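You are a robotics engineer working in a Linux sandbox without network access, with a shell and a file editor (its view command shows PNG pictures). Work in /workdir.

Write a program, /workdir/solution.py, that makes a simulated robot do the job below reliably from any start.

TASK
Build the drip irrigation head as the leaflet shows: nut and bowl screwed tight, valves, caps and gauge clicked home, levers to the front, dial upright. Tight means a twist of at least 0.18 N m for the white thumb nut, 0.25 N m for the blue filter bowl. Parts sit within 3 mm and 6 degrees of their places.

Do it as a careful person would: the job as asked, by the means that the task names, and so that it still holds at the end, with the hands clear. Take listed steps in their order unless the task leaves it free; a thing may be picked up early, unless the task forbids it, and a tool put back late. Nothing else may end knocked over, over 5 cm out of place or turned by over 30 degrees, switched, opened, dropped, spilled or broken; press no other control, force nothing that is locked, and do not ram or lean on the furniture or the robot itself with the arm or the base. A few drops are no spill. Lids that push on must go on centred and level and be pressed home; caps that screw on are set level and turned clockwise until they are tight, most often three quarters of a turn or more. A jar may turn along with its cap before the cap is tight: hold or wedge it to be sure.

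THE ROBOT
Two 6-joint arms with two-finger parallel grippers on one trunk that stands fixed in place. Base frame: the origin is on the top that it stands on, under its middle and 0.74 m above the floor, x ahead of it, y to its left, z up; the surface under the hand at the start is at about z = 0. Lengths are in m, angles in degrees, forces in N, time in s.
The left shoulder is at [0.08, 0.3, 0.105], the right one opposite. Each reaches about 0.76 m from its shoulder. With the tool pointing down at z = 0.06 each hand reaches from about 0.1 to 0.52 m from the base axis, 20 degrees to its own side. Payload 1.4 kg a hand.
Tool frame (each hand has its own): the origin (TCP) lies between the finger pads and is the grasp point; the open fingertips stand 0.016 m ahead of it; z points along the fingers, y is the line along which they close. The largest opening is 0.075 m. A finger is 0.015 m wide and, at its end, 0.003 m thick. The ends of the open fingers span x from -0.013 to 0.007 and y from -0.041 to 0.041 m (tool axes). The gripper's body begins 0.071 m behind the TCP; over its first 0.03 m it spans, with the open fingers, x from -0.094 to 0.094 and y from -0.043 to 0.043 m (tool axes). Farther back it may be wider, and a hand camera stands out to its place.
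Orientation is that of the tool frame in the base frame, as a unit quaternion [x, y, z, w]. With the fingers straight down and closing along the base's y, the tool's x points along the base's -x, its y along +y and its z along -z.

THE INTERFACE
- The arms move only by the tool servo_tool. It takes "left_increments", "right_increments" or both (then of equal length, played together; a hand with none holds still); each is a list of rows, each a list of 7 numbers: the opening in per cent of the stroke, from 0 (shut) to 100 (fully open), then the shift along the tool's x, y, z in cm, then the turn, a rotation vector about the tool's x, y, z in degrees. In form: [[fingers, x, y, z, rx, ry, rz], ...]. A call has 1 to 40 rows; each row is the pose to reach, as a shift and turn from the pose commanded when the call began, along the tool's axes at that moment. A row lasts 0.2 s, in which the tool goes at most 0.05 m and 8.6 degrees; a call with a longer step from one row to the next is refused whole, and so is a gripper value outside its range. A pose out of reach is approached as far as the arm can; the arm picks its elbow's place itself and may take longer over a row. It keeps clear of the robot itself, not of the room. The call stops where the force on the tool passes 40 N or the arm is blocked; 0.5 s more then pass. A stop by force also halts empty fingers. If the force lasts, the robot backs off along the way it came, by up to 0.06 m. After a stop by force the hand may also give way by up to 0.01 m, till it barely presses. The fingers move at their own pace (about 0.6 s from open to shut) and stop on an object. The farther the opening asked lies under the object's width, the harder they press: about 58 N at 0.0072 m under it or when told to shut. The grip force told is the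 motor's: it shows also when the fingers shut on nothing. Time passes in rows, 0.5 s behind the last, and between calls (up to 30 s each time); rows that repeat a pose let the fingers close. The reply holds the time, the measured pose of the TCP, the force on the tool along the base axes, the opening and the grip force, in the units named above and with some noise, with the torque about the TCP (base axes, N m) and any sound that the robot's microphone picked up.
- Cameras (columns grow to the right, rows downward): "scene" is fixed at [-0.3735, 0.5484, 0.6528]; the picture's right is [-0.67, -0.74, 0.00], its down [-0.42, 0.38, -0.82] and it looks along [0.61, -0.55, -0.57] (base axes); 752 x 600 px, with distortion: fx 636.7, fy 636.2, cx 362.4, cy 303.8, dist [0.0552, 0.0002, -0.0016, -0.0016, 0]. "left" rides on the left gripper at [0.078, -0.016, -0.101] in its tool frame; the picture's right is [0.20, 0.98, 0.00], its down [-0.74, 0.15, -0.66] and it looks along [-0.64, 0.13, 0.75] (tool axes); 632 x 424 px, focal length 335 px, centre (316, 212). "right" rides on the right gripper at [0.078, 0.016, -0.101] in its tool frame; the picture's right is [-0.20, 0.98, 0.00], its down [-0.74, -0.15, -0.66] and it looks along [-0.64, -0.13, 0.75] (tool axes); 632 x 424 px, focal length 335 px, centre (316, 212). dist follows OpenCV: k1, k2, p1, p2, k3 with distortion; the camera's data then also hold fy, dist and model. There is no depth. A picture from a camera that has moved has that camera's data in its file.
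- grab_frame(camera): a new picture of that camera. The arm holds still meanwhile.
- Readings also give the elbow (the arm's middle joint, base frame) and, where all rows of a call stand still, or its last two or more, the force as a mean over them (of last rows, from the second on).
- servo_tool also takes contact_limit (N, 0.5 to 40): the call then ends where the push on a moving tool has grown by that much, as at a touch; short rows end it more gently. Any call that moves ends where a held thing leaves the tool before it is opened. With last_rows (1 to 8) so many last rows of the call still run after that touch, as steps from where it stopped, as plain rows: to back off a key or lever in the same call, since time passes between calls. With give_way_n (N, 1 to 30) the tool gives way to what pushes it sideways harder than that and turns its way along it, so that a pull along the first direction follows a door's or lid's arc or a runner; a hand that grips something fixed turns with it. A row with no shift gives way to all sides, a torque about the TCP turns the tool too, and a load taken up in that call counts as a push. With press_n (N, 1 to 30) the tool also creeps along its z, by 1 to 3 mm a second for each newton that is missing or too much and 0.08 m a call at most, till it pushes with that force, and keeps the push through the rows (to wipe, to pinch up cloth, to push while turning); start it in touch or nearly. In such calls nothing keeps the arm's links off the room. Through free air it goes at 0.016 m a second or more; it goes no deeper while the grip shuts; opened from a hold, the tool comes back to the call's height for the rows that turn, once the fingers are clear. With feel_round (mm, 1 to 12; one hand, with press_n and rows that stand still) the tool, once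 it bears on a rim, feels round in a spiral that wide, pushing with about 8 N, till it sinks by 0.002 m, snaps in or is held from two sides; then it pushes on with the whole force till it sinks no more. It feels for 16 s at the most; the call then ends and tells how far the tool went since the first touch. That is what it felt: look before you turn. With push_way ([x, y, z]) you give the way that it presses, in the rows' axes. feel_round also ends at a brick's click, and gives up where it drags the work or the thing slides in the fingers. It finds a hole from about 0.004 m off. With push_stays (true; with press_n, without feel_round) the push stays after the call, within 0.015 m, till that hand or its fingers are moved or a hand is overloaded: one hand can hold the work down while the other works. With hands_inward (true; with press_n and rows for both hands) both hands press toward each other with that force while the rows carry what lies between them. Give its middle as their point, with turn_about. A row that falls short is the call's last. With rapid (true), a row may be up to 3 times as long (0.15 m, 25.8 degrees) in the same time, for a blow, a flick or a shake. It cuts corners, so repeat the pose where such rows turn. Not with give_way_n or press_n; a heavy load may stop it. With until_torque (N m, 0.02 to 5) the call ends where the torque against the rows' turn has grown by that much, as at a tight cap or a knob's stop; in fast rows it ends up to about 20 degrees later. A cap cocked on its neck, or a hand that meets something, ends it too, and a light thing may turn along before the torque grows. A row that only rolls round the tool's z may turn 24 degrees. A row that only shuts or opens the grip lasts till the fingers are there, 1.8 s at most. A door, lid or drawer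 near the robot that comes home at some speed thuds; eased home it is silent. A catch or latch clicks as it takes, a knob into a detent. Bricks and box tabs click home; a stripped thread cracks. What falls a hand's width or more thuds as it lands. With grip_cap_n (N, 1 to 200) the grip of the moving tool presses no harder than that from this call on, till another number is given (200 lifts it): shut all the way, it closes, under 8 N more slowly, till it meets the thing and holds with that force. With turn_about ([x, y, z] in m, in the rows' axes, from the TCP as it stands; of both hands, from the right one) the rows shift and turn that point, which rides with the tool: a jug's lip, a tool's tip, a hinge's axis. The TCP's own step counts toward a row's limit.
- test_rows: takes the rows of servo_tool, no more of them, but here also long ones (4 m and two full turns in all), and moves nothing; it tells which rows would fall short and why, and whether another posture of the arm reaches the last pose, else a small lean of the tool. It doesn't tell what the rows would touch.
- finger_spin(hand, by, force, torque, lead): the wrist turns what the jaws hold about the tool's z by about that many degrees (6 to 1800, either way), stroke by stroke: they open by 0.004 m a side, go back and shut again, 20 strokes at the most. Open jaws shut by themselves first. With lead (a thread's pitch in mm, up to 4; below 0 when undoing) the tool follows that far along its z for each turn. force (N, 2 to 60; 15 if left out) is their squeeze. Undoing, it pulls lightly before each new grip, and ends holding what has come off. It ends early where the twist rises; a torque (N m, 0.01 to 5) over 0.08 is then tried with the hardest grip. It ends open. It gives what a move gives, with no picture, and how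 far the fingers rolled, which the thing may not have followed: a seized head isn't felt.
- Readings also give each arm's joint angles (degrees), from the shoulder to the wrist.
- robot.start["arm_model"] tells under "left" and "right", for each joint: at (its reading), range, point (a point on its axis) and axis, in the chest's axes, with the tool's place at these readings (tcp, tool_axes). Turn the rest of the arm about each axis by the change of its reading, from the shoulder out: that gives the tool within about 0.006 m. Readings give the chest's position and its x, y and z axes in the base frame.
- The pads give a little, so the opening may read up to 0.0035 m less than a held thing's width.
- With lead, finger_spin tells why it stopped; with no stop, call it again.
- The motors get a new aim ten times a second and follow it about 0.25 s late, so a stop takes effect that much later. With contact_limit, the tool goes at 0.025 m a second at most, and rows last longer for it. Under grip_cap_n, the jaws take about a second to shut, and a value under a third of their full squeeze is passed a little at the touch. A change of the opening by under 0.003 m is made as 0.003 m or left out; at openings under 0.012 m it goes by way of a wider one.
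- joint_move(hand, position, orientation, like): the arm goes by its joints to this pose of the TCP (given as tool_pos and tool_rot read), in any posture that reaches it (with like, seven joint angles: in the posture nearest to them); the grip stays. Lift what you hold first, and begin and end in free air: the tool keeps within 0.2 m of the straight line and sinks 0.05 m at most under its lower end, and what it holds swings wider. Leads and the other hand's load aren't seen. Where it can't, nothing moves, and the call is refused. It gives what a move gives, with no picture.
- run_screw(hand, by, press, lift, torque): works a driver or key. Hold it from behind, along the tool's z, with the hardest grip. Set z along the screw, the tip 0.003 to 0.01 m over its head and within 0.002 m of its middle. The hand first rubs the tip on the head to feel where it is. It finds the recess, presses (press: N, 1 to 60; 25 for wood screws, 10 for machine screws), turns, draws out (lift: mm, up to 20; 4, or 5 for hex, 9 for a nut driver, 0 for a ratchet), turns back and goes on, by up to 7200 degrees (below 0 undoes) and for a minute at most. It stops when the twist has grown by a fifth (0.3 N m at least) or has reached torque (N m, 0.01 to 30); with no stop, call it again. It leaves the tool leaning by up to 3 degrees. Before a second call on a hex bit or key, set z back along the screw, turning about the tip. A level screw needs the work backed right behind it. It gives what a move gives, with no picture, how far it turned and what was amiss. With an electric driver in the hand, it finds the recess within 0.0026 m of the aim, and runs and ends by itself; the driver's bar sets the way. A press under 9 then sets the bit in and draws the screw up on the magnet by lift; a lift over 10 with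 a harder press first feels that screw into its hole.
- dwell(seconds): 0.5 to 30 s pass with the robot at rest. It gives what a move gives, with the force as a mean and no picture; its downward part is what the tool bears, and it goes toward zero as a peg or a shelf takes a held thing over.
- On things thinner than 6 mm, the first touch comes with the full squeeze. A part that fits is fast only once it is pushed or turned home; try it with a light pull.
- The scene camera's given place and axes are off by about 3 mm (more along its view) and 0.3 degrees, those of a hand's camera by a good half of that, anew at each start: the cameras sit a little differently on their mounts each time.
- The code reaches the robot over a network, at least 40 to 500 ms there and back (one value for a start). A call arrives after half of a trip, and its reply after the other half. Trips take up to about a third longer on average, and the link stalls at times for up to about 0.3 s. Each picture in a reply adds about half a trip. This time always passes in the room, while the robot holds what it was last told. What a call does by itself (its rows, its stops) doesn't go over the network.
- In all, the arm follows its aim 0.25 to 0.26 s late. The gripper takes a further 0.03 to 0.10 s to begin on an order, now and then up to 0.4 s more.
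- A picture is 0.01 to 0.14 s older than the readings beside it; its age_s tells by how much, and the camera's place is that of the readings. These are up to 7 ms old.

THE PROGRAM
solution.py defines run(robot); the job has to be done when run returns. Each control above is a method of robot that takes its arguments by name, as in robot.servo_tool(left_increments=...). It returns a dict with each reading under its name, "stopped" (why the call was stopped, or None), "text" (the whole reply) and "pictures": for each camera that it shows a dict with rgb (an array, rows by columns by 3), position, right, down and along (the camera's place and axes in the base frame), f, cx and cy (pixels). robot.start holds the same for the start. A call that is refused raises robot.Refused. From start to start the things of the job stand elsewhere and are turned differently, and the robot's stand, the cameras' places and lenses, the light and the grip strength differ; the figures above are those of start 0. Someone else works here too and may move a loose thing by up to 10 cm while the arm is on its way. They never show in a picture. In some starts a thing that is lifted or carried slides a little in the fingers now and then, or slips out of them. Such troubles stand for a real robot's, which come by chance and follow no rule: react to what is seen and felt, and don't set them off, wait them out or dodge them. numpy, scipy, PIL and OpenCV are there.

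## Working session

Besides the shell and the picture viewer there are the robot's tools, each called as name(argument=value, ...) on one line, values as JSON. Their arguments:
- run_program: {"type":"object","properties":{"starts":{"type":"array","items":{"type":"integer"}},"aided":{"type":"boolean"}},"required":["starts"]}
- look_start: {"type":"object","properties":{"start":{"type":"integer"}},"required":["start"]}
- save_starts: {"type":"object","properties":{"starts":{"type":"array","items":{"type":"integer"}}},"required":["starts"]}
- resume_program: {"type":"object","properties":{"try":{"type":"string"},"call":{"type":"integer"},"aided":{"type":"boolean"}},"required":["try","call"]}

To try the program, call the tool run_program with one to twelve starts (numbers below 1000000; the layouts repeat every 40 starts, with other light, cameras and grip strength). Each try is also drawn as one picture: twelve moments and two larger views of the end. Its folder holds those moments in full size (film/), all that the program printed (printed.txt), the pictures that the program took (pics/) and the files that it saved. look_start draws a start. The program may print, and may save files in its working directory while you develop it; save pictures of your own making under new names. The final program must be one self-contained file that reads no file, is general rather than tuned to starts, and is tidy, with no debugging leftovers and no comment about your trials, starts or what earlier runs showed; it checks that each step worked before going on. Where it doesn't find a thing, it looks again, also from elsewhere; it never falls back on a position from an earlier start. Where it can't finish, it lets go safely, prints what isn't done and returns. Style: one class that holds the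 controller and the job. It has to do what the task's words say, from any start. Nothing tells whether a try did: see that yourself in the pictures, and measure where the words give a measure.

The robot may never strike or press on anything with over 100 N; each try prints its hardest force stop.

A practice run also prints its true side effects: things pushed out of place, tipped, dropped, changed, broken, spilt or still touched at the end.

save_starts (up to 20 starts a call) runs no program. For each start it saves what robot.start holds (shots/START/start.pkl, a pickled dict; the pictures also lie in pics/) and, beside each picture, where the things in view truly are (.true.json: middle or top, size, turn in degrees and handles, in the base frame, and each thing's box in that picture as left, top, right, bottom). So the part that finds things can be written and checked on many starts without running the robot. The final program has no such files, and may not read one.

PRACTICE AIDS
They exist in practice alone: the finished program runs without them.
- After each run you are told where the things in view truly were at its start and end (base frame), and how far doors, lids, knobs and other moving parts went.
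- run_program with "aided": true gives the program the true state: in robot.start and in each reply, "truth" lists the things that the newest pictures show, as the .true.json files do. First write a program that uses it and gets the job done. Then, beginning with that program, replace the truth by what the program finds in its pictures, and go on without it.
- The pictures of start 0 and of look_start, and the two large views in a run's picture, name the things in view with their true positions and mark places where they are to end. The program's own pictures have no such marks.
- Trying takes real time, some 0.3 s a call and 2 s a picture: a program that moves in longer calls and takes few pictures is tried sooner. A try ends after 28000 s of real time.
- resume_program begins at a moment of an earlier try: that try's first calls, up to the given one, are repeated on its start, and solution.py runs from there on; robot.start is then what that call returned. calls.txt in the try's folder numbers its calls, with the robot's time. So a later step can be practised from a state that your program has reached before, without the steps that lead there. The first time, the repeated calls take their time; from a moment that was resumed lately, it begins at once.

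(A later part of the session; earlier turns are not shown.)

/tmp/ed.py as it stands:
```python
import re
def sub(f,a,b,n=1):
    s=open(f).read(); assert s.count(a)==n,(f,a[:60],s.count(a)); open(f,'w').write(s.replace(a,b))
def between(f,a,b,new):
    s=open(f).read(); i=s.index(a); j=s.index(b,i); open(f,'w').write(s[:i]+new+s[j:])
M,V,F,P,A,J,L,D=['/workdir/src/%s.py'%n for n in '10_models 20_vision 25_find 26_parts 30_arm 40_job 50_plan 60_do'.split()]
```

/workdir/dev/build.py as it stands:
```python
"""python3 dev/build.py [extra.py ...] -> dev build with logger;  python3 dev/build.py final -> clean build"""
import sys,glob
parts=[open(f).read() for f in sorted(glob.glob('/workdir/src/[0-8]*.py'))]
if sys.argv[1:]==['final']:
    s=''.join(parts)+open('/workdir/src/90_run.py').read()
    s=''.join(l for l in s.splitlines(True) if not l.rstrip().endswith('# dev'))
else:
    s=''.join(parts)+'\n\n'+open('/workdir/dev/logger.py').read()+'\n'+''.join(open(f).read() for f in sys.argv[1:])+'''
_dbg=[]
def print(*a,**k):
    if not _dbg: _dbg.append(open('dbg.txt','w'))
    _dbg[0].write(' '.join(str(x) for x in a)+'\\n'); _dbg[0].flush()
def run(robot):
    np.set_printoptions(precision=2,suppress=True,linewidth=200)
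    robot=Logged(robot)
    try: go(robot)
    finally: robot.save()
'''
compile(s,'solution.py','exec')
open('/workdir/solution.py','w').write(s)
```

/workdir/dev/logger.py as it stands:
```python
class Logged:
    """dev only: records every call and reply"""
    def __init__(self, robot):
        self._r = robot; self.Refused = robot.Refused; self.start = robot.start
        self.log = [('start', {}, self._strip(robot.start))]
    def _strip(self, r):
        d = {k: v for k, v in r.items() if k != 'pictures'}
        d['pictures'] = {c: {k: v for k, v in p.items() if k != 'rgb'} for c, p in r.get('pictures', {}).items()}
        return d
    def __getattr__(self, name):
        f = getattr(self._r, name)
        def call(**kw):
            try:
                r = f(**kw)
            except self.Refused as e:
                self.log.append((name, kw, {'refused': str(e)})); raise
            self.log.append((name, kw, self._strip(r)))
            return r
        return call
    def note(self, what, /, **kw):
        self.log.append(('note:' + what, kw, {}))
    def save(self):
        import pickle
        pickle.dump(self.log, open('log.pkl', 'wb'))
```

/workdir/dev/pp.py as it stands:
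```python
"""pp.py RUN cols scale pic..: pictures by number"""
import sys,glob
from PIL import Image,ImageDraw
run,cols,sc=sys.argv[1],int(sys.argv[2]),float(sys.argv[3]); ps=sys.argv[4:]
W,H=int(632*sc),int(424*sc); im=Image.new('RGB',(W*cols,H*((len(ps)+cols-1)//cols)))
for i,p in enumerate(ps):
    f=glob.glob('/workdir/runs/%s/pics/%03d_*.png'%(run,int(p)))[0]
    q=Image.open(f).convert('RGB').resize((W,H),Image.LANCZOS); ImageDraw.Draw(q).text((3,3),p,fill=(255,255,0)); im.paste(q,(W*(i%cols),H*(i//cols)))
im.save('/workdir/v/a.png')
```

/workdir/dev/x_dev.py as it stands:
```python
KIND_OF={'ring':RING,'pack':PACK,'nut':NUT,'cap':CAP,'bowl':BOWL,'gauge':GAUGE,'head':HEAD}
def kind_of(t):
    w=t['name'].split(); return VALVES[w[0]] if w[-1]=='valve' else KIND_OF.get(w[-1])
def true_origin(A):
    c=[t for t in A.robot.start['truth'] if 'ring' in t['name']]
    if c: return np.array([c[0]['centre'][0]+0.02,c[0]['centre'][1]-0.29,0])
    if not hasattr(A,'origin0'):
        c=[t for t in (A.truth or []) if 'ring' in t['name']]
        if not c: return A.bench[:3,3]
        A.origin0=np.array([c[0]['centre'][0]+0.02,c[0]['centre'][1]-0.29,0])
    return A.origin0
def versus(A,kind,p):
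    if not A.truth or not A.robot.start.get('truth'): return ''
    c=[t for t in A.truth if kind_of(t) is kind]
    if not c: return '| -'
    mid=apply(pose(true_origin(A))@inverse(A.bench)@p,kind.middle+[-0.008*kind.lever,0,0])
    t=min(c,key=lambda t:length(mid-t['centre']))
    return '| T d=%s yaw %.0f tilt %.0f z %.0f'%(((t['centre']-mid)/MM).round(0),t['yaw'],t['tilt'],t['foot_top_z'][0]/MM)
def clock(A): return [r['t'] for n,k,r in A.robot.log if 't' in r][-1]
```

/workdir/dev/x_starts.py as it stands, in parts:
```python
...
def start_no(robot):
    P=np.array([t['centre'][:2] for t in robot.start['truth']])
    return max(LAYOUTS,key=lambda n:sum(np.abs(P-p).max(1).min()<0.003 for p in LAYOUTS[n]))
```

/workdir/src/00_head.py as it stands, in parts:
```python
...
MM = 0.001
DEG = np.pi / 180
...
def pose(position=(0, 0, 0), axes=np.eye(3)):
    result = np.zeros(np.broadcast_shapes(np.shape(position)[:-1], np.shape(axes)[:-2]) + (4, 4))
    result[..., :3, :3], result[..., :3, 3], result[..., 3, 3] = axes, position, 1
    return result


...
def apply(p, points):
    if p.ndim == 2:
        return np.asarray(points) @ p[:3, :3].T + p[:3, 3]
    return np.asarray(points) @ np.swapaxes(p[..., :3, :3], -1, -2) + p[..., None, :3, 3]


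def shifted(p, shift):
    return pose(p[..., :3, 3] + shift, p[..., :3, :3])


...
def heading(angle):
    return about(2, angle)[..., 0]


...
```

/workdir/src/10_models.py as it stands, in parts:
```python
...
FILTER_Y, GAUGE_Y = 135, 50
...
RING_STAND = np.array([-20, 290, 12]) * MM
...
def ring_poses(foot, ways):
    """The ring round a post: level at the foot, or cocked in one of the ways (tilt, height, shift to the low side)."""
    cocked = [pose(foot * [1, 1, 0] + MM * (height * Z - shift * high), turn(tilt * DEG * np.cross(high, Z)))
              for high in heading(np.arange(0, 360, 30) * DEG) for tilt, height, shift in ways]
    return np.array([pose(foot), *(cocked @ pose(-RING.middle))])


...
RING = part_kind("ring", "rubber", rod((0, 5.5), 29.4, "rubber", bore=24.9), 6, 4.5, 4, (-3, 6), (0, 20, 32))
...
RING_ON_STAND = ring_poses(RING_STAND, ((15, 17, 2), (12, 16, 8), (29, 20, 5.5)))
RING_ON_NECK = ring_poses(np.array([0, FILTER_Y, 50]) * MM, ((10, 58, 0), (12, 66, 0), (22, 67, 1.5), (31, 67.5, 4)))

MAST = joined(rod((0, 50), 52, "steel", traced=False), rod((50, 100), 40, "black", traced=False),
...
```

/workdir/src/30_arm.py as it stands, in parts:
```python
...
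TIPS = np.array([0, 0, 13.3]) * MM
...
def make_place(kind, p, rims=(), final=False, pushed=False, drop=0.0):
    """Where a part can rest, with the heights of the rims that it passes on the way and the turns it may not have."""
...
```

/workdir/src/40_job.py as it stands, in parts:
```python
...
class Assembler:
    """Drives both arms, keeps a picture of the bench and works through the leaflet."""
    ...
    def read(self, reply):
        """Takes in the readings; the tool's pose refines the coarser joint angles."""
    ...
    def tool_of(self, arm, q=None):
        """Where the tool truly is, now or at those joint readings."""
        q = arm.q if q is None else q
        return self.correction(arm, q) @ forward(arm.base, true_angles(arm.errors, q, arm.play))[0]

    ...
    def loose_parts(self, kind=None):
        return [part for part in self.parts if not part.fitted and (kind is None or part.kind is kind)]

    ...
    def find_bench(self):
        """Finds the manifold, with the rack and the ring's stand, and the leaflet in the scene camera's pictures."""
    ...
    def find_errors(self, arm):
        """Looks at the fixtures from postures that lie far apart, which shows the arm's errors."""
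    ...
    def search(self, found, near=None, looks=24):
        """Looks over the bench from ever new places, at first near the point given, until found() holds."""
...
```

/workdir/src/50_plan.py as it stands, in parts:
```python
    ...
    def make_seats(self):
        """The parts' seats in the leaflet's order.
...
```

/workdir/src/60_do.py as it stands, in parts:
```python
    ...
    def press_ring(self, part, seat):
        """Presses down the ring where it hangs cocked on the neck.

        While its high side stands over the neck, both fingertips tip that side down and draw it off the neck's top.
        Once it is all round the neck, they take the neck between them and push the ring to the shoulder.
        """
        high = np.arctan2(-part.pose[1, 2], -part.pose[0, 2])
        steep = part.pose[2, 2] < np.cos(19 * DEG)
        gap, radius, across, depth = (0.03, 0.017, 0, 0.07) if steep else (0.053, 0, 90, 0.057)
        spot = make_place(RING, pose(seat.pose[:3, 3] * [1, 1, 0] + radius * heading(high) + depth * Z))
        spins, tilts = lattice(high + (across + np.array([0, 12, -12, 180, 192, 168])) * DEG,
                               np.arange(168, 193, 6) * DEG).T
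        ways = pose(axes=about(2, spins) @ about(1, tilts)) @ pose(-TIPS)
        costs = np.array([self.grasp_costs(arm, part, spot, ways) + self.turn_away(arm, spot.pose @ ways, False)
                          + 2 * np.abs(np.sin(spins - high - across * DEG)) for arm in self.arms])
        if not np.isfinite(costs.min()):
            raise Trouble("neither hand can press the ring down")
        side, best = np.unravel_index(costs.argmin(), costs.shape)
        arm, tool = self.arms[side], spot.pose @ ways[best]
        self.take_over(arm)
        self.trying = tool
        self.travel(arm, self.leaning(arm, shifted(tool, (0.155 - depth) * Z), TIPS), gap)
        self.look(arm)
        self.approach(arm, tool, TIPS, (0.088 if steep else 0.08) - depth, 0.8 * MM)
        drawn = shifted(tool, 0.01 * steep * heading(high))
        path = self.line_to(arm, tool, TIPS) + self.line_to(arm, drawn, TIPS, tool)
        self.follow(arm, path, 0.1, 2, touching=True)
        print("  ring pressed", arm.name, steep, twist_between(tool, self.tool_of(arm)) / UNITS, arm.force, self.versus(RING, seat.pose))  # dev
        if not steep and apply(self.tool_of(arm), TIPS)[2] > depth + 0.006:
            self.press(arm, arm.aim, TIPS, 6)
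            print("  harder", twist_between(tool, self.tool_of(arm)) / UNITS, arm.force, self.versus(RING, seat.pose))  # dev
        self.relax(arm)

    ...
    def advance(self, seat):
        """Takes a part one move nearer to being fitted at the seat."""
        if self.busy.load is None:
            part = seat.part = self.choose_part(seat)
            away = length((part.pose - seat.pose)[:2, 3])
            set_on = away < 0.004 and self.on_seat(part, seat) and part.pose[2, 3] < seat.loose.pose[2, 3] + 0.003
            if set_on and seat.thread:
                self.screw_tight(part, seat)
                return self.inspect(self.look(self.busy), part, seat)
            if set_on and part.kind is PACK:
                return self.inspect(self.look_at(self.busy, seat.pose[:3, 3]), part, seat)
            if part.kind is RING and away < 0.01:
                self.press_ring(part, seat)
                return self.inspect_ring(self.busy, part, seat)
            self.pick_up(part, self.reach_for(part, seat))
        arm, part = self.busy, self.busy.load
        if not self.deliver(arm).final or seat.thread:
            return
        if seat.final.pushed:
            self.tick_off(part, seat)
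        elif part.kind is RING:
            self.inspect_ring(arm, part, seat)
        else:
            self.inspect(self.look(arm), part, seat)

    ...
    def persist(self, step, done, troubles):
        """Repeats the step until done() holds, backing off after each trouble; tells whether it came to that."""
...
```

```bash
cd /workdir && cat > /tmp/e.py <<'E'
exec(open('/tmp/ed.py').read())
sub(M,'''RING_ON_NECK = ring_poses(np.array([0, FILTER_Y, 50]) * MM, ((10, 58, 0), (12, 66, 0), (22, 67, 1.5), (31, 67.5, 4)))''',
'''RING_ON_NECK = ring_poses(np.array([0, FILTER_Y, 50]) * MM,
                          ((10, 58, 0), (12, 66, 0), (22, 67, 1.5), (31, 67.5, 4), (33, 67.5, 8.5), (33, 68, 13)))''')
between(D,'''        """Presses down the ring where it hangs cocked on the neck.''','''        spot = make_place(RING''','''        """Works the ring down where it hangs cocked on the neck.

        While it hangs far to one side, the fingertips go inside it, either side of the spindle, and pull it to the
        middle. While its high side stands over the neck, they tip that side down and draw it off the neck's top.
        Once it is all round the neck, they take the neck between them and push the ring to the shoulder.
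        """
        high = np.arctan2(-part.pose[1, 2], -part.pose[0, 2])
        aside = (seat.pose[:3, 3] - apply(part.pose, RING.middle)) @ heading(high)
        steep = part.pose[2, 2] < np.cos(19 * DEG)
        if aside > HOOK_FROM:
            gap, radius, draw, across, depth = 0.024, 0.005 - aside, HOOK_TO - 0.005 + aside, 0, 0.071
        elif steep:
            gap, radius, draw, across, depth = 0.03, 0.017, 0.01, 0, 0.07
        else:
            gap, radius, draw, across, depth = 0.053, 0, 0, 90, 0.057
''')
sub(D,'''(0.088 if steep else 0.08) - depth, 0.8 * MM)
        drawn = shifted(tool, 0.01 * steep * heading(high))''','''(0.088 if draw else 0.08) - depth, 0.8 * MM)
        drawn = shifted(tool, draw * heading(high))''')
sub(D,'print("  ring pressed", arm.name, steep,','print("  ring pressed", arm.name, "hook" if aside > HOOK_FROM else steep, "aside %.1f" % (aside / MM),')
sub(D,'if not steep and apply(self.tool_of(arm), TIPS)','if not draw and apply(self.tool_of(arm), TIPS)')
sub(D,'if part.kind is RING and away < 0.01:','if part.kind is RING and away < 0.02:')
E
python3 /tmp/e.py; cat > dev/e18.py <<'E'
# ring only, let go off-centre
HOOK_FROM,HOOK_TO=0.0045,0.016
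def go(robot):
    global HOOK_FROM,HOOK_TO
    A=Assembler(robot); n=start_no(robot); rng=np.random.default_rng(n)
    HOOK_FROM=0.0025; HOOK_TO=(0.015,0.018,0.022)[n%3]
    try:
        A.find_bench(); A.make_seats()
        for arm in A.arms: A.find_errors(arm)
        seat=A.seats[0]; A.search(lambda:A.loose_parts(RING),apply(A.bench,RING_STAND))
        off=rng.uniform(2,5)*MM*heading(rng.uniform(0,7)); print('== ring off',off/MM,'hook to',HOOK_TO)
        seat.final.pose=shifted(seat.final.pose,off+0.003*Z); k=[0]
        def step(): k[0]+=1; A.advance(seat)
        A.persist(step,lambda:seat.done or k[0]>9,5)
        print('== pack',seat.done,clock(A))
    except Exception:
        import traceback; print('CRASH',traceback.format_exc())
E
cat > dev/rings.py <<'E'
import re,glob,sys,numpy as np
pats=sys.argv[1:] or ['03[0-46]','04[2-9]']
for f in sorted(sum([glob.glob('/workdir/runs/%s_start*/dbg.txt'%p) for p in pats],[])):
    out=''
    for l in open(f):
        if l.startswith('== pack'): out+=' '+l[7:13].strip(); break
        if 'hook to' in l: out+=l.split()[-1]
        if l.startswith('CRASH'): out+=' CRASH'
        m=re.match(r'  ring ([\d.]+) ([\d.]+) n \d+ tilt (\d+) high (\S+) z (\S+) \| T d=\[(.*?)\] yaw \S+ tilt (\d+)',l)
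        if m:
            d=np.array(m[6].split(),float); out+=' (%s s%.0f z%.0f t%s h%s)'%(m[2][1:],np.hypot(*d[:2]),d[2],m[7],m[4])
        elif l.startswith('  ring pressed'): out+=(' H' if 'hook' in l else ' S' if 'True' in l else ' F')+(l.split('aside')[1].split()[0] if 'aside' in l else '')
        elif l.startswith('Trouble'): out+=' !'
    print(f.split('/')[3].replace('_start',':'),out)
E
python3 dev/build.py dev/x_dev.py dev/x_starts.py dev/e18.py; grep -n "RING_ON_NECK" src/*.py
```

```text
src/10_models.py:165:RING_ON_NECK = ring_poses(np.array([0, FILTER_Y, 50]) * MM,
src/40_job.py:534:        stands = [*RING_ON_STAND, *RING_ON_NECK] if kind is RING else pose(RACK_HOLES) if kind.racked else []
src/60_do.py:397:            fit = find_ring(view, [*(self.bench @ RING_ON_NECK), shifted(seat.pose, 0.02 * Z)], others)
```

run_program(starts=[510,511,512,513,514,515,516,517,518,519,520,521], aided=true)

```text
start 510: the program ran to its end; ended at 168 s after 69 calls; force stops 0; side effects: none; picture: runs/048_start510/film.png
truly, at the start (base frame, m): orange filter pack middle [0.487, 0.461, 0.007], turned 165.0 degrees; orange filter pack middle [0.055, 0.147, 0.007], turned 114.0 degrees; orange filter pack middle [0.05, 0.465, 0.007], turned 117.0 degrees; orange filter pack middle [0.45, 0.333, 0.007], turned -14.0 degrees; blue filter bowl middle [0.343, 0.462, 0.029], turned -26.0 degrees; small white cap middle [0.306, 0.311, 0.009], turned -110.0 degrees; pressure gauge middle [0.35, 0.135, 0.03], turned -90.0 degrees; red valve middle [0.342, -0.075, 0.042], turned -90.0 degrees; black outlet head middle [0.129, -0.015, 0.016], turned -110.0 degrees; blue valve middle [0.342, 0.055, 0.042], turned -90.0 degrees; black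 outlet head middle [0.169, -0.171, 0.016], turned -77.0 degrees; yellow valve middle [0.342, -0.14, 0.042], turned -90.0 degrees; black outlet head middle [0.218, -0.117, 0.016], turned -100.0 degrees; green valve middle [0.342, -0.01, 0.042], turned -90.0 degrees; black outlet head middle [0.175, -0.096, 0.016], turned -90.0 degrees; drip manifold middle [0.22, 0.18, 0.07], turned -90.0 degrees
truly, at the end (base frame, m): red sealing ring middle [0.221, 0.315, 0.053], turned -67.0 degrees; orange filter pack middle [0.487, 0.461, 0.007], turned 165.0 degrees; orange filter pack middle [0.055, 0.147, 0.007], turned 114.0 degrees; orange filter pack middle [0.05, 0.465, 0.007], turned 117.0 degrees; orange filter pack middle [0.45, 0.333, 0.007], turned -14.0 degrees; white thumb nut middle [0.326, 0.672, 0.008], turned -64.0 degrees; blue filter bowl middle [0.343, 0.462, 0.029], turned -26.0 degrees; small white cap middle [0.306, 0.311, 0.009], turned -110.0 degrees; pressure gauge middle [0.35, 0.135, 0.03], turned -90.0 degrees; red valve middle [0.342, -0.075, 0.042], turned -90.0 degrees; black outlet head middle [0.129, -0.015, 0.016], turned -110.0 degrees; blue valve middle [0.342, 0.055, 0.042], turned -90.0 degrees; yellow valve middle [0.342, -0.14, 0.042], turned -90.0 degrees; green valve middle [0.342, -0.01, 0.042], turned -90.0 degrees; drip manifold middle [0.22, 0.18, 0.07], turned -90.0 degrees; leaflet middle [0.583, 0.005, 0.133], turned -86.0 degrees

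start 511: the program ran to its end; ended at 145 s after 67 calls; force stops 0; side effects: none; picture: runs/048_start511/film.png
truly, at the start (base frame, m): red sealing ring middle [0.25, 0.22, 0.015], turned -90.0 degrees; orange filter pack middle [0.128, 0.04, 0.007], turned 21.0 degrees; orange filter pack middle [0.099, 0.115, 0.007], turned -175.0 degrees; orange filter pack middle [0.396, 0.065, 0.007], turned -8.0 degrees; orange filter pack middle [0.412, 0.143, 0.007], turned 56.0 degrees; white thumb nut middle [0.348, 0.274, 0.008], turned 29.0 degrees; blue filter bowl middle [0.46, 0.247, 0.029], turned -147.0 degrees; pressure gauge middle [0.4, -0.115, 0.03], turned -90.0 degrees; red valve middle [0.392, -0.325, 0.042], turned -90.0 degrees; black outlet head middle [0.184, -0.277, 0.016], turned -127.0 degrees; blue valve middle [0.392, -0.195, 0.042], turned -90.0 degrees; black outlet head middle [0.229, -0.387, 0.016], turned -88.0 degrees; yellow valve middle [0.392, -0.39, 0.042], turned -90.0 degrees; black outlet head middle [0.311, -0.339, 0.016], turned -76.0 degrees; green valve middle [0.392, -0.26, 0.042], turned -90.0 degrees; black outlet head middle [0.335, -0.409, 0.016], turned -84.0 degrees
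truly, at the end (base frame, m): red sealing ring middle [0.269, 0.064, 0.053], turned -67.0 degrees; orange filter pack middle [0.128, 0.04, 0.007], turned 21.0 degrees; orange filter pack middle [0.099, 0.115, 0.007], turned -175.0 degrees; orange filter pack middle [0.396, 0.065, 0.007], turned -8.0 degrees; orange filter pack middle [0.412, 0.143, 0.007], turned 56.0 degrees; white thumb nut middle [0.348, 0.274, 0.008], turned 29.0 degrees; blue filter bowl middle [0.46, 0.247, 0.029], turned -147.0 degrees; small white cap middle [0.364, -0.048, 0.009], turned -37.0 degrees; pressure gauge middle [0.4, -0.115, 0.03], turned -90.0 degrees; red valve middle [0.392, -0.325, 0.042], turned -90.0 degrees; black outlet head middle [0.184, -0.277, 0.016], turned -127.0 degrees; blue valve middle [0.392, -0.195, 0.042], turned -90.0 degrees; black outlet head middle [0.229, -0.387, 0.016], turned -88.0 degrees; yellow valve middle [0.392, -0.39, 0.042], turned -90.0 degrees; black outlet head middle [0.311, -0.339, 0.016], turned -76.0 degrees; black outlet head middle [0.335, -0.409, 0.016], turned -84.0 degrees

start 512: the program ran to its end; ended at 174 s after 93 calls; force stops 0; side effects: none; picture: runs/048_start512/film.png
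truly, at the start (base frame, m): red sealing ring middle [0.25, 0.12, 0.015], turned -90.0 degrees; orange filter pack middle [0.387, -0.079, 0.007], turned -114.0 degrees; orange filter pack middle [0.119, 0.166, 0.007], turned -135.0 degrees; orange filter pack middle [0.433, 0.271, 0.007], turned 12.0 degrees; orange filter pack middle [0.517, -0.046, 0.007], turned -129.0 degrees; blue filter bowl middle [0.406, 0.054, 0.056], turned -104.0 degrees; small white cap middle [0.36, -0.158, 0.009], turned 7.0 degrees; pressure gauge middle [0.4, -0.215, 0.03], turned -90.0 degrees; red valve middle [0.392, -0.425, 0.042], turned -90.0 degrees; black outlet head middle [0.196, -0.456, 0.013], turned -13.0 degrees; blue valve middle [0.392, -0.295, 0.042], turned -90.0 degrees; black outlet head middle [0.252, -0.475, 0.016], turned -87.0 degrees; yellow valve middle [0.392, -0.49, 0.042], turned -90.0 degrees; black outlet head middle [0.169, -0.314, 0.016], turned -119.0 degrees; green valve middle [0.392, -0.36, 0.042], turned -90.0 degrees; black outlet head middle [0.311, -0.479, 0.016], turned -88.0 degrees
truly, at the end (base frame, m): red sealing ring middle [0.27, -0.034, 0.053], turned -115.0 degrees; orange filter pack middle [0.387, -0.079, 0.007], turned -114.0 degrees; orange filter pack middle [0.119, 0.166, 0.007], turned -135.0 degrees; orange filter pack middle [0.433, 0.271, 0.007], turned 12.0 degrees; orange filter pack middle [0.517, -0.046, 0.007], turned -129.0 degrees; white thumb nut middle [0.344, 0.155, 0.008], turned -82.0 degrees; blue filter bowl middle [0.406, 0.054, 0.056], turned -104.0 degrees; small white cap middle [0.36, -0.158, 0.009], turned 7.0 degrees; pressure gauge middle [0.4, -0.215, 0.03], turned -90.0 degrees; red valve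 middle [0.392, -0.425, 0.042], turned -90.0 degrees; black outlet head middle [0.196, -0.456, 0.013], turned -13.0 degrees; blue valve middle [0.392, -0.295, 0.042], turned -90.0 degrees; black outlet head middle [0.252, -0.475, 0.016], turned -87.0 degrees; yellow valve middle [0.392, -0.49, 0.042], turned -90.0 degrees; black outlet head middle [0.169, -0.314, 0.016], turned -119.0 degrees; green valve middle [0.392, -0.36, 0.042], turned -90.0 degrees

start 513: the program ran to its end; ended at 153 s after 75 calls; force stops 0; side effects: none; picture: runs/048_start513/film.png
truly, at the start (base frame, m): red sealing ring middle [0.2, 0.37, 0.015], turned -90.0 degrees; orange filter pack middle [0.378, 0.475, 0.007], turned -153.0 degrees; orange filter pack middle [0.526, 0.341, 0.007], turned -45.0 degrees; orange filter pack middle [0.326, 0.574, 0.007], turned 58.0 degrees; orange filter pack middle [0.398, 0.229, 0.007], turned -131.0 degrees; white thumb nut middle [0.158, 0.5, 0.008], turned -180.0 degrees; blue filter bowl middle [0.377, 0.342, 0.029], turned 163.0 degrees; pressure gauge middle [0.312, 0.025, 0.017], turned -113.0 degrees; red valve middle [0.342, -0.175, 0.042], turned -90.0 degrees; black outlet head middle [0.174, -0.214, 0.013], turned 132.0 degrees; blue valve middle [0.342, -0.045, 0.042], turned -90.0 degrees; yellow valve middle [0.342, -0.24, 0.042], turned -90.0 degrees; black outlet head middle [0.248, -0.193, 0.016], turned -107.0 degrees; green valve middle [0.342, -0.11, 0.042], turned -90.0 degrees; black outlet head middle [0.212, -0.296, 0.016], turned -105.0 degrees; leaflet middle [0.541, -0.102, 0.133], turned -79.0 degrees
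truly, at the end (base frame, m): red sealing ring middle [0.221, 0.215, 0.053], turned 68.0 degrees; orange filter pack middle [0.378, 0.475, 0.007], turned -153.0 degrees; orange filter pack middle [0.526, 0.341, 0.007], turned -45.0 degrees; orange filter pack middle [0.326, 0.574, 0.007], turned 58.0 degrees; orange filter pack middle [0.398, 0.229, 0.007], turned -131.0 degrees; blue filter bowl middle [0.377, 0.342, 0.029], turned 163.0 degrees; small white cap middle [0.338, 0.117, 0.009], turned 162.0 degrees; pressure gauge middle [0.312, 0.025, 0.017], turned -113.0 degrees; red valve middle [0.342, -0.175, 0.042], turned -90.0 degrees; black outlet head middle [0.174, -0.214, 0.013], turned 132.0 degrees; blue valve middle [0.342, -0.045, 0.042], turned -90.0 degrees; yellow valve middle [0.342, -0.24, 0.042], turned -90.0 degrees; green valve middle [0.342, -0.11, 0.042], turned -90.0 degrees; drip manifold middle [0.22, 0.08, 0.07], turned -90.0 degrees

start 514: the program ran to its end; ended at 186 s after 105 calls; force stops 0; side effects: none; picture: runs/048_start514/film.png
truly, at the start (base frame, m): red sealing ring middle [0.25, 0.12, 0.015], turned -90.0 degrees; orange filter pack middle [0.289, 0.217, 0.007], turned -58.0 degrees; orange filter pack middle [0.095, 0.099, 0.007], turned 25.0 degrees; orange filter pack middle [0.145, -0.013, 0.007], turned -124.0 degrees; orange filter pack middle [0.388, 0.131, 0.007], turned -86.0 degrees; white thumb nut middle [0.223, 0.249, 0.008], turned -1.0 degrees; blue filter bowl middle [0.516, 0.162, 0.029], turned 54.0 degrees; small white cap middle [0.424, -0.097, 0.009], turned -126.0 degrees; pressure gauge middle [0.4, -0.215, 0.03], turned -90.0 degrees; red valve middle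 [0.392, -0.425, 0.042], turned -90.0 degrees; black outlet head middle [0.151, -0.436, 0.013], turned -106.0 degrees; blue valve middle [0.392, -0.295, 0.042], turned -90.0 degrees; black outlet head middle [0.228, -0.431, 0.016], turned -63.0 degrees; yellow valve middle [0.392, -0.49, 0.042], turned -90.0 degrees; black outlet head middle [0.284, -0.432, 0.013], turned -23.0 degrees; green valve middle [0.392, -0.36, 0.042], turned -90.0 degrees
truly, at the end (base frame, m): red sealing ring middle [0.27, -0.034, 0.053], turned -122.0 degrees; orange filter pack middle [0.289, 0.217, 0.007], turned -58.0 degrees; orange filter pack middle [0.095, 0.099, 0.007], turned 25.0 degrees; orange filter pack middle [0.145, -0.013, 0.007], turned -124.0 degrees; orange filter pack middle [0.388, 0.131, 0.007], turned -86.0 degrees; white thumb nut middle [0.223, 0.249, 0.008], turned -1.0 degrees; blue filter bowl middle [0.516, 0.162, 0.029], turned 54.0 degrees; small white cap middle [0.424, -0.097, 0.009], turned -126.0 degrees; pressure gauge middle [0.4, -0.215, 0.03], turned -90.0 degrees; red valve middle [0.392, -0.425, 0.042], turned -90.0 degrees; black outlet head middle [0.151, -0.436, 0.013], turned -106.0 degrees; blue valve middle [0.392, -0.295, 0.042], turned -90.0 degrees; black outlet head middle [0.228, -0.431, 0.016], turned -63.0 degrees; yellow valve middle [0.392, -0.49, 0.042], turned -90.0 degrees; black outlet head middle [0.284, -0.432, 0.013], turned -23.0 degrees; green valve middle [0.392, -0.36, 0.042], turned -90.0 degrees

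start 515: the program ran to its end; ended at 120 s after 51 calls; force stops 0; side effects: none; picture: runs/048_start515/film.png
truly, at the start (base frame, m): red sealing ring middle [0.25, 0.22, 0.015], turned -90.0 degrees; orange filter pack middle [0.474, -0.214, 0.007], turned -60.0 degrees; orange filter pack middle [0.231, 0.32, 0.007], turned -102.0 degrees; orange filter pack middle [0.164, 0.172, 0.007], turned 151.0 degrees; orange filter pack middle [0.492, -0.09, 0.007], turned -47.0 degrees; blue filter bowl middle [0.45, 0.153, 0.029], turned -62.0 degrees; small white cap middle [0.439, 0.002, 0.009], turned -179.0 degrees; pressure gauge middle [0.429, -0.074, 0.017], turned 112.0 degrees; red valve middle [0.392, -0.325, 0.042], turned -90.0 degrees; black outlet head middle [0.164, -0.379, 0.016], turned -108.0 degrees; blue valve middle [0.392, -0.195, 0.042], turned -90.0 degrees; black outlet head middle [0.252, -0.402, 0.016], turned -64.0 degrees; yellow valve middle [0.392, -0.39, 0.042], turned -90.0 degrees; black outlet head middle [0.296, -0.351, 0.016], turned -79.0 degrees; green valve middle [0.392, -0.26, 0.042], turned -90.0 degrees; black outlet head middle [0.389, -0.467, 0.013], turned -65.0 degrees
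truly, at the end (base frame, m): red sealing ring middle [0.27, 0.065, 0.053], turned -60.0 degrees; orange filter pack middle [0.474, -0.214, 0.007], turned -60.0 degrees; orange filter pack middle [0.231, 0.32, 0.007], turned -102.0 degrees; orange filter pack middle [0.164, 0.172, 0.007], turned 151.0 degrees; white thumb nut middle [0.346, 0.231, 0.008], turned -41.0 degrees; blue filter bowl middle [0.45, 0.153, 0.029], turned -62.0 degrees; small white cap middle [0.439, 0.002, 0.009], turned -179.0 degrees; pressure gauge middle [0.429, -0.074, 0.017], turned 112.0 degrees; red valve middle [0.392, -0.325, 0.042], turned -90.0 degrees; black outlet head middle [0.164, -0.379, 0.016], turned -108.0 degrees; blue valve middle [0.392, -0.195, 0.042], turned -90.0 degrees; black outlet head middle [0.252, -0.402, 0.016], turned -64.0 degrees; yellow valve middle [0.392, -0.39, 0.042], turned -90.0 degrees; black outlet head middle [0.296, -0.351, 0.016], turned -79.0 degrees; green valve middle [0.392, -0.26, 0.042], turned -90.0 degrees; black outlet head middle [0.389, -0.467, 0.013], turned -65.0 degrees

start 516: the program ran to its end; ended at 143 s after 69 calls; force stops 0; side effects: none; picture: runs/048_start516/film.png
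truly, at the start (base frame, m): red sealing ring middle [0.25, 0.27, 0.015], turned -90.0 degrees; orange filter pack middle [0.416, 0.18, 0.007], turned -96.0 degrees; orange filter pack middle [0.474, 0.087, 0.007], turned -163.0 degrees; orange filter pack middle [0.357, 0.397, 0.007], turned 51.0 degrees; orange filter pack middle [0.387, 0.299, 0.007], turned -121.0 degrees; white thumb nut middle [0.222, 0.403, 0.008], turned -71.0 degrees; blue filter bowl middle [0.5, 0.306, 0.029], turned -139.0 degrees; small white cap middle [0.4, 0.112, 0.009], turned -110.0 degrees; red valve middle [0.392, -0.275, 0.042], turned -90.0 degrees; black outlet head middle [0.168, -0.327, 0.016], turned -78.0 degrees; blue valve middle [0.392, -0.145, 0.042], turned -90.0 degrees; black outlet head middle [0.169, -0.253, 0.013], turned 4.0 degrees; yellow valve middle [0.392, -0.34, 0.042], turned -90.0 degrees; black outlet head middle [0.221, -0.308, 0.013], turned 106.0 degrees; green valve middle [0.392, -0.21, 0.042], turned -90.0 degrees; black outlet head middle [0.32, -0.395, 0.016], turned -124.0 degrees
truly, at the end (base frame, m): red sealing ring middle [0.271, 0.114, 0.053], turned -90.0 degrees; orange filter pack middle [0.416, 0.18, 0.007], turned -96.0 degrees; orange filter pack middle [0.474, 0.087, 0.007], turned -163.0 degrees; orange filter pack middle [0.357, 0.397, 0.007], turned 51.0 degrees; orange filter pack middle [0.387, 0.299, 0.007], turned -121.0 degrees; white thumb nut middle [0.222, 0.403, 0.008], turned -71.0 degrees; blue filter bowl middle [0.5, 0.306, 0.029], turned -139.0 degrees; small white cap middle [0.4, 0.112, 0.009], turned -110.0 degrees; pressure gauge middle [0.412, -0.018, 0.018], turned 15.0 degrees; red valve middle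 [0.392, -0.275, 0.042], turned -90.0 degrees; blue valve middle [0.392, -0.145, 0.042], turned -90.0 degrees; yellow valve middle [0.392, -0.34, 0.042], turned -90.0 degrees; green valve middle [0.392, -0.21, 0.042], turned -90.0 degrees; black outlet head middle [0.32, -0.395, 0.016], turned -124.0 degrees; drip manifold middle [0.27, -0.02, 0.07], turned -90.0 degrees

start 517: the program ran to its end; ended at 149 s after 68 calls; force stops 0; side effects: none; picture: runs/048_start517/film.png
truly, at the start (base frame, m): red sealing ring middle [0.25, 0.22, 0.015], turned -90.0 degrees; orange filter pack middle [0.483, -0.034, 0.007], turned 44.0 degrees; orange filter pack middle [0.574, 0.284, 0.007], turned -178.0 degrees; orange filter pack middle [0.086, 0.091, 0.007], turned 90.0 degrees; orange filter pack middle [0.359, 0.181, 0.007], turned -178.0 degrees; white thumb nut middle [0.342, 0.271, 0.008], turned -77.0 degrees; blue filter bowl middle [0.505, 0.134, 0.029], turned -136.0 degrees; pressure gauge middle [0.4, -0.115, 0.03], turned -90.0 degrees; red valve middle [0.392, -0.325, 0.042], turned -90.0 degrees; black outlet head middle [0.183, -0.299, 0.016], turned -107.0 degrees; blue valve middle [0.392, -0.195, 0.042], turned -90.0 degrees; black outlet head middle [0.172, -0.411, 0.016], turned -101.0 degrees; yellow valve middle [0.392, -0.39, 0.042], turned -90.0 degrees; black outlet head middle [0.24, -0.37, 0.013], turned 157.0 degrees; green valve middle [0.392, -0.26, 0.042], turned -90.0 degrees; black outlet head middle [0.231, -0.46, 0.016], turned -117.0 degrees
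truly, at the end (base frame, m): red sealing ring middle [0.271, 0.065, 0.053], turned -68.0 degrees; orange filter pack middle [0.483, -0.034, 0.007], turned 44.0 degrees; orange filter pack middle [0.574, 0.284, 0.007], turned -178.0 degrees; orange filter pack middle [0.086, 0.091, 0.007], turned 90.0 degrees; orange filter pack middle [0.359, 0.181, 0.007], turned -178.0 degrees; white thumb nut middle [0.342, 0.271, 0.008], turned -77.0 degrees; blue filter bowl middle [0.505, 0.134, 0.029], turned -136.0 degrees; small white cap middle [0.352, 0.105, 0.009], turned 43.0 degrees; pressure gauge middle [0.4, -0.115, 0.03], turned -90.0 degrees; red valve middle [0.392, -0.325, 0.042], turned -90.0 degrees; blue valve middle [0.392, -0.195, 0.042], turned -90.0 degrees; black outlet head middle [0.172, -0.411, 0.016], turned -101.0 degrees; yellow valve middle [0.392, -0.39, 0.042], turned -90.0 degrees; green valve middle [0.392, -0.26, 0.042], turned -90.0 degrees; black outlet head middle [0.231, -0.46, 0.016], turned -117.0 degrees; drip manifold middle [0.27, -0.07, 0.07], turned -90.0 degrees

start 518: the program ran to its end; ended at 156 s after 67 calls; force stops 0; side effects: none; picture: runs/048_start518/film.png
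truly, at the start (base frame, m): red sealing ring middle [0.25, 0.22, 0.015], turned -90.0 degrees; orange filter pack middle [0.456, 0.0, 0.007], turned 61.0 degrees; orange filter pack middle [0.112, 0.114, 0.007], turned -90.0 degrees; orange filter pack middle [0.259, 0.338, 0.007], turned -165.0 degrees; orange filter pack middle [0.335, 0.434, 0.007], turned -98.0 degrees; white thumb nut middle [0.358, 0.25, 0.008], turned 117.0 degrees; blue filter bowl middle [0.46, 0.139, 0.029], turned 12.0 degrees; small white cap middle [0.357, 0.048, 0.009], turned 19.0 degrees; pressure gauge middle [0.398, -0.063, 0.02], turned 176.0 degrees; red valve middle [0.392, -0.325, 0.042], turned -90.0 degrees; black outlet head middle [0.148, -0.284, 0.013], turned 97.0 degrees; blue valve middle [0.392, -0.195, 0.042], turned -90.0 degrees; black outlet head middle [0.189, -0.376, 0.016], turned -117.0 degrees; yellow valve middle [0.392, -0.39, 0.042], turned -90.0 degrees; black outlet head middle [0.221, -0.329, 0.016], turned -85.0 degrees; green valve middle [0.392, -0.26, 0.042], turned -90.0 degrees
truly, at the end (base frame, m): red sealing ring middle [0.271, 0.064, 0.053], turned -162.0 degrees; orange filter pack middle [0.456, 0.0, 0.007], turned 61.0 degrees; orange filter pack middle [0.112, 0.114, 0.007], turned -90.0 degrees; orange filter pack middle [0.259, 0.338, 0.007], turned -165.0 degrees; orange filter pack middle [0.335, 0.434, 0.007], turned -98.0 degrees; white thumb nut middle [0.358, 0.25, 0.008], turned 117.0 degrees; blue filter bowl middle [0.46, 0.139, 0.029], turned 12.0 degrees; small white cap middle [0.357, 0.048, 0.009], turned 19.0 degrees; pressure gauge middle [0.398, -0.063, 0.02], turned 176.0 degrees; red valve middle [0.392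, -0.325, 0.042], turned -90.0 degrees; black outlet head middle [0.148, -0.284, 0.013], turned 97.0 degrees; black outlet head middle [0.189, -0.376, 0.016], turned -117.0 degrees; yellow valve middle [0.392, -0.39, 0.042], turned -90.0 degrees; black outlet head middle [0.221, -0.329, 0.016], turned -85.0 degrees; green valve middle [0.392, -0.26, 0.042], turned -90.0 degrees; black outlet head middle [0.172, -0.434, 0.013], turned -38.0 degrees

start 519: the program ran to its end; ended at 132 s after 68 calls; force stops 0; side effects: none; picture: runs/048_start519/film.png
truly, at the start (base frame, m): red sealing ring middle [0.25, 0.32, 0.015], turned -90.0 degrees; orange filter pack middle [0.194, 0.446, 0.007], turned -63.0 degrees; orange filter pack middle [0.092, 0.067, 0.007], turned -126.0 degrees; orange filter pack middle [0.452, 0.136, 0.007], turned -49.0 degrees; orange filter pack middle [0.177, 0.273, 0.007], turned -87.0 degrees; white thumb nut middle [0.29, 0.428, 0.008], turned 154.0 degrees; blue filter bowl middle [0.441, 0.36, 0.029], turned 37.0 degrees; small white cap middle [0.384, 0.098, 0.009], turned 141.0 degrees; red valve middle [0.392, -0.225, 0.042], turned -90.0 degrees; black outlet head middle [0.187, -0.212, 0.013], turned -12.0 degrees; blue valve middle [0.392, -0.095, 0.042], turned -90.0 degrees; black outlet head middle [0.253, -0.268, 0.016], turned -117.0 degrees; yellow valve middle [0.392, -0.29, 0.042], turned -90.0 degrees; black outlet head middle [0.303, -0.243, 0.016], turned -84.0 degrees; green valve middle [0.392, -0.16, 0.042], turned -90.0 degrees; black outlet head middle [0.239, -0.321, 0.016], turned -98.0 degrees
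truly, at the end (base frame, m): red sealing ring middle [0.271, 0.165, 0.053], turned -109.0 degrees; orange filter pack middle [0.194, 0.446, 0.007], turned -63.0 degrees; orange filter pack middle [0.452, 0.136, 0.007], turned -49.0 degrees; orange filter pack middle [0.177, 0.273, 0.007], turned -87.0 degrees; white thumb nut middle [0.29, 0.428, 0.008], turned 154.0 degrees; blue filter bowl middle [0.441, 0.36, 0.029], turned 37.0 degrees; small white cap middle [0.384, 0.098, 0.009], turned 141.0 degrees; pressure gauge middle [0.4, -0.015, 0.03], turned -90.0 degrees; red valve middle [0.392, -0.225, 0.042], turned -90.0 degrees; blue valve middle [0.392, -0.095, 0.042], turned -90.0 degrees; yellow valve middle [0.392, -0.29, 0.042], turned -90.0 degrees; green valve middle [0.392, -0.16, 0.042], turned -90.0 degrees; drip manifold middle [0.27, 0.03, 0.07], turned -90.0 degrees; leaflet middle [0.644, 0.07, 0.133], turned -83.0 degrees

start 520: the program ran to its end; ended at 148 s after 70 calls; force stops 0; side effects: none; picture: runs/048_start520/film.png
truly, at the start (base frame, m): red sealing ring middle [0.25, 0.32, 0.015], turned -90.0 degrees; orange filter pack middle [0.14, 0.098, 0.007], turned -112.0 degrees; orange filter pack middle [0.636, 0.175, 0.007], turned -106.0 degrees; orange filter pack middle [0.492, 0.23, 0.007], turned -60.0 degrees; white thumb nut middle [0.207, 0.432, 0.008], turned -69.0 degrees; blue filter bowl middle [0.459, 0.331, 0.029], turned -3.0 degrees; pressure gauge middle [0.4, -0.015, 0.03], turned -90.0 degrees; red valve middle [0.392, -0.225, 0.042], turned -90.0 degrees; black outlet head middle [0.16, -0.259, 0.016], turned -105.0 degrees; blue valve middle [0.392, -0.095, 0.042], turned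 -90.0 degrees; black outlet head middle [0.162, -0.18, 0.016], turned -120.0 degrees; yellow valve middle [0.392, -0.29, 0.042], turned -90.0 degrees; black outlet head middle [0.212, -0.243, 0.016], turned -97.0 degrees; green valve middle [0.392, -0.16, 0.042], turned -90.0 degrees; black outlet head middle [0.272, -0.29, 0.016], turned -127.0 degrees; leaflet middle [0.613, -0.175, 0.133], turned -78.0 degrees
truly, at the end (base frame, m): red sealing ring middle [0.271, 0.164, 0.053], turned -92.0 degrees; orange filter pack middle [0.14, 0.098, 0.007], turned -112.0 degrees; orange filter pack middle [0.636, 0.175, 0.007], turned -106.0 degrees; orange filter pack middle [0.492, 0.23, 0.007], turned -60.0 degrees; orange filter pack middle [0.158, 0.229, 0.007], turned -103.0 degrees; white thumb nut middle [0.207, 0.432, 0.008], turned -69.0 degrees; blue filter bowl middle [0.459, 0.331, 0.029], turned -3.0 degrees; small white cap middle [0.422, 0.072, 0.009], turned 136.0 degrees; pressure gauge middle [0.4, -0.015, 0.03], turned -90.0 degrees; red valve middle [0.392, -0.225, 0.042], turned -90.0 degrees; black outlet head middle [0.16, -0.259, 0.016], turned -105.0 degrees; black outlet head middle [0.162, -0.18, 0.016], turned -120.0 degrees; yellow valve middle [0.392, -0.29, 0.042], turned -90.0 degrees; black outlet head middle [0.212, -0.243, 0.016], turned -97.0 degrees; black outlet head middle [0.272, -0.29, 0.016], turned -127.0 degrees; drip manifold middle [0.27, 0.03, 0.07], turned -90.0 degrees

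start 521: the program ran to its end; ended at 156 s after 76 calls; force stops 0; side effects: none; picture: runs/048_start521/film.png
truly, at the start (base frame, m): red sealing ring middle [0.25, 0.32, 0.015], turned -90.0 degrees; orange filter pack middle [0.385, 0.188, 0.007], turned -25.0 degrees; orange filter pack middle [0.502, 0.094, 0.007], turned -14.0 degrees; orange filter pack middle [0.095, 0.136, 0.007], turned -50.0 degrees; orange filter pack middle [0.366, 0.356, 0.007], turned 76.0 degrees; white thumb nut middle [0.253, 0.481, 0.008], turned 150.0 degrees; blue filter bowl middle [0.489, 0.284, 0.029], turned 168.0 degrees; small white cap middle [0.345, 0.03, 0.009], turned -98.0 degrees; pressure gauge middle [0.4, -0.015, 0.03], turned -90.0 degrees; red valve middle [0.392, -0.225, 0.042], turned -90.0 degrees; black outlet head middle [0.192, -0.127, 0.016], turned -78.0 degrees; blue valve middle [0.392, -0.095, 0.042], turned -90.0 degrees; black outlet head middle [0.265, -0.359, 0.013], turned -90.0 degrees; yellow valve middle [0.392, -0.29, 0.042], turned -90.0 degrees; black outlet head middle [0.241, -0.245, 0.016], turned -96.0 degrees; green valve middle [0.392, -0.16, 0.042], turned -90.0 degrees
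truly, at the end (base frame, m): red sealing ring middle [0.269, 0.165, 0.053], turned -89.0 degrees; orange filter pack middle [0.385, 0.188, 0.007], turned -25.0 degrees; orange filter pack middle [0.502, 0.094, 0.007], turned -14.0 degrees; orange filter pack middle [0.095, 0.136, 0.007], turned -50.0 degrees; orange filter pack middle [0.366, 0.356, 0.007], turned 76.0 degrees; white thumb nut middle [0.253, 0.481, 0.008], turned 150.0 degrees; blue filter bowl middle [0.489, 0.284, 0.029], turned 168.0 degrees; small white cap middle [0.345, 0.03, 0.009], turned -98.0 degrees; pressure gauge middle [0.4, -0.015, 0.03], turned -90.0 degrees; red valve middle [0.392, -0.225, 0.042], turned -90.0 degrees; black outlet head middle [0.192, -0.127, 0.016], turned -78.0 degrees; blue valve middle [0.392, -0.095, 0.042], turned -90.0 degrees; black outlet head middle [0.265, -0.359, 0.013], turned -90.0 degrees; yellow valve middle [0.392, -0.29, 0.042], turned -90.0 degrees; black outlet head middle [0.241, -0.245, 0.016], turned -96.0 degrees; green valve middle [0.392, -0.16, 0.042], turned -90.0 degrees
```

```bash
cd /workdir && cp v/final_047.py solution.py; python3 dev/rings.py 048; grep -h "pressed.*hook" runs/048*/dbg.txt | cut -c15-170
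```

```text
048:510 0.015 (.88 s3 z14 t30 h-24) H3.1 (.84 s1 z14 t19 h-27) S1.3 (.82 s0 z11 t13 h-61) S2.4 (.71 s1 z-0 t0 h-150) True
048:511 0.018 (.85 s4 z15 t32 h-126) H4.3 (.83 s1 z13 t18 h-120) F0.6 (.83 s1 z13 t17 h-121) F0.6 (.67 s1 z-0 t0 h-82) True
048:512 0.022 (.83 s4 z15 t29 h62) H3.9 (.82 s2 z15 t24 h63) H3.3 (.81 s2 z15 t22 h57) H2.9 (.80 s1 z15 t21 h49) S2.1 (.81 s1 z14 t15 h50) F1.5 (.77 s1 z-0 t0 h-167) True
048:513 0.015 ! (.87 s2 z14 t24 h-8) H2.7 (.82 s2 z14 t23 h-16) S2.1 (.72 s1 z-0 t0 h158) True
048:514 0.018 (.82 s4 z15 t32 h64) H5.0 (.83 s2 z15 t25 h58) H3.7 (.82 s2 z15 t24 h55) H3.3 (.82 s2 z15 t23 h54) H3.1 (.80 s1 z15 t20 h50) S2.2 (.80 s0 z14 t14 h54) F1.7 (.74 s1 z-0 t0 h56) True
048:515 0.022 (.81 s1 z14 t19 h39) S1.4 (.73 s0 z-0 t0 h-137) True
048:516 0.015 (.82 s3 z14 t30 h-22) H4.2 (.85 s1 z14 t19 h-22) S1.2 (.83 s0 z12 t15 h-28) F0.5 (.75 s1 z-0 t0 h-98) True
048:517 0.018 (.82 s4 z14 t30 h-6) H5.2 (.83 s2 z14 t22 h-8) S2.2 (.72 s1 z-0 t0 h-91) True
048:518 0.022 (.83 s1 z14 t19 h-70) S1.5 (.82 s0 z12 t11 h-68) F0.6 (.73 s1 z-0 t0 h157) True
048:519 0.015 (.83 s2 z15 t25 h27) H2.8 (.81 s2 z14 t22 h33) S2.5 (.75 s1 z-0 t0 h-132) True
048:520 0.015 (.86 s4 z15 t33 h-55) H5.0 (.79 s2 z14 t23 h-52) S2.4 (.82 s0 z11 t12 h-61) F0.7 (.73 s1 z-0 t0 h-128) True
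048:521 0.018 (.85 s4 z14 t30 h-91) H3.4 (.80 s3 z14 t30 h-114) H4.8 (.83 s1 z13 t18 h-118) F1.3 (.82 s1 z-0 t0 h-177) True
 left hook aside 3.1 [ 6.01 -3.28  1.57  0.25  1.07  0.77] [-4.6  2.4  0.1] | T d=[-1.  1. 14.] yaw -67 tilt 20 z 50
 left hook aside 4.3 [-5.96 -8.87  1.6   0.55 -0.27  0.68] [-1.4  5.3  0.7] | T d=[ 0.  1. 14.] yaw -65 tilt 19 z 51
 right hook aside 3.9 [ 1.01  4.58  2.3  -3.01  1.98 -0.63] [-3.2 -7.9 -0.4] | T d=[-1. -2. 15.] yaw -119 tilt 24 z 53
 right hook aside 3.3 [ 4.06  6.5   5.73 -2.49  1.59 -0.83] [-3.2 -7.3 -2.7] | T d=[-1. -2. 15.] yaw -119 tilt 22 z 53
 right hook aside 2.9 [ 2.63  4.81  2.1  -2.65  1.39 -0.14] [-3.6 -6.9 -0.1] | T d=[-1. -1. 15.] yaw -118 tilt 21 z 53
 left hook aside 2.7 [4.   3.26 0.83 0.56 1.88 0.4 ] [-5.4 -1.1  0.4] | T d=[-2. -0. 14.] yaw 67 tilt 23 z 50
 right hook aside 5.0 [ 0.76  3.47  3.6  -2.54  2.08 -0.3 ] [-3.6 -5.9 -0.2] | T d=[-1. -2. 15.] yaw -122 tilt 26 z 52
 right hook aside 3.7 [ 0.64  4.03  3.19 -1.87  1.98 -0.29] [-4.2 -6.7 -0.7] | T d=[-1. -2. 15.] yaw -122 tilt 24 z 53
 right hook aside 3.3 [ 1.32  3.27  2.83 -2.13  1.53 -0.15] [-3.7 -6.   0.4] | T d=[-1. -2. 15.] yaw -123 tilt 24 z 53
 right hook aside 3.1 [ 3.46  4.71  3.38 -1.91  1.19 -0.23] [-4.6 -6.8 -1.4] | T d=[-1. -1. 15.] yaw -122 tilt 20 z 55
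 left hook aside 4.2 [ 8.27 -4.14  1.47  0.11  1.1   0.04] [-5.8  2.5 -1.7] | T d=[-1. -0. 14.] yaw -90 tilt 19 z 52
 left hook aside 5.2 [10.56 -0.04  3.62  0.9   1.28 -0.44] [-6.6  2.5 -1.7] | T d=[-2. -0. 14.] yaw -70 tilt 22 z 49
 left hook aside 2.8 [ 4.77  1.24  2.09 -1.51  1.41 -0.4 ] [-6.7 -0.7 -1. ] | T d=[-2. -1. 14.] yaw -107 tilt 24 z 48
 left hook aside 5.0 [ 3.46 -5.29  2.09  1.71  1.03  0.52] [-4.4  5.4 -0.5] | T d=[-1.  2. 14.] yaw -96 tilt 24 z 48
 left hook aside 3.4 [ 0.47 -8.38  0.94  2.04 -0.23 -0.02] [-1.   5.1 -1.7] | T d=[ 0.  1. 14.] yaw -90 tilt 19 z 52
 left hook aside 4.8 [-4.21 -9.34 -0.07  0.9  -0.33  0.77] [-0.9  4.9 -2.2] | T d=[ 0.  1. 14.] yaw -89 tilt 19 z 51
```

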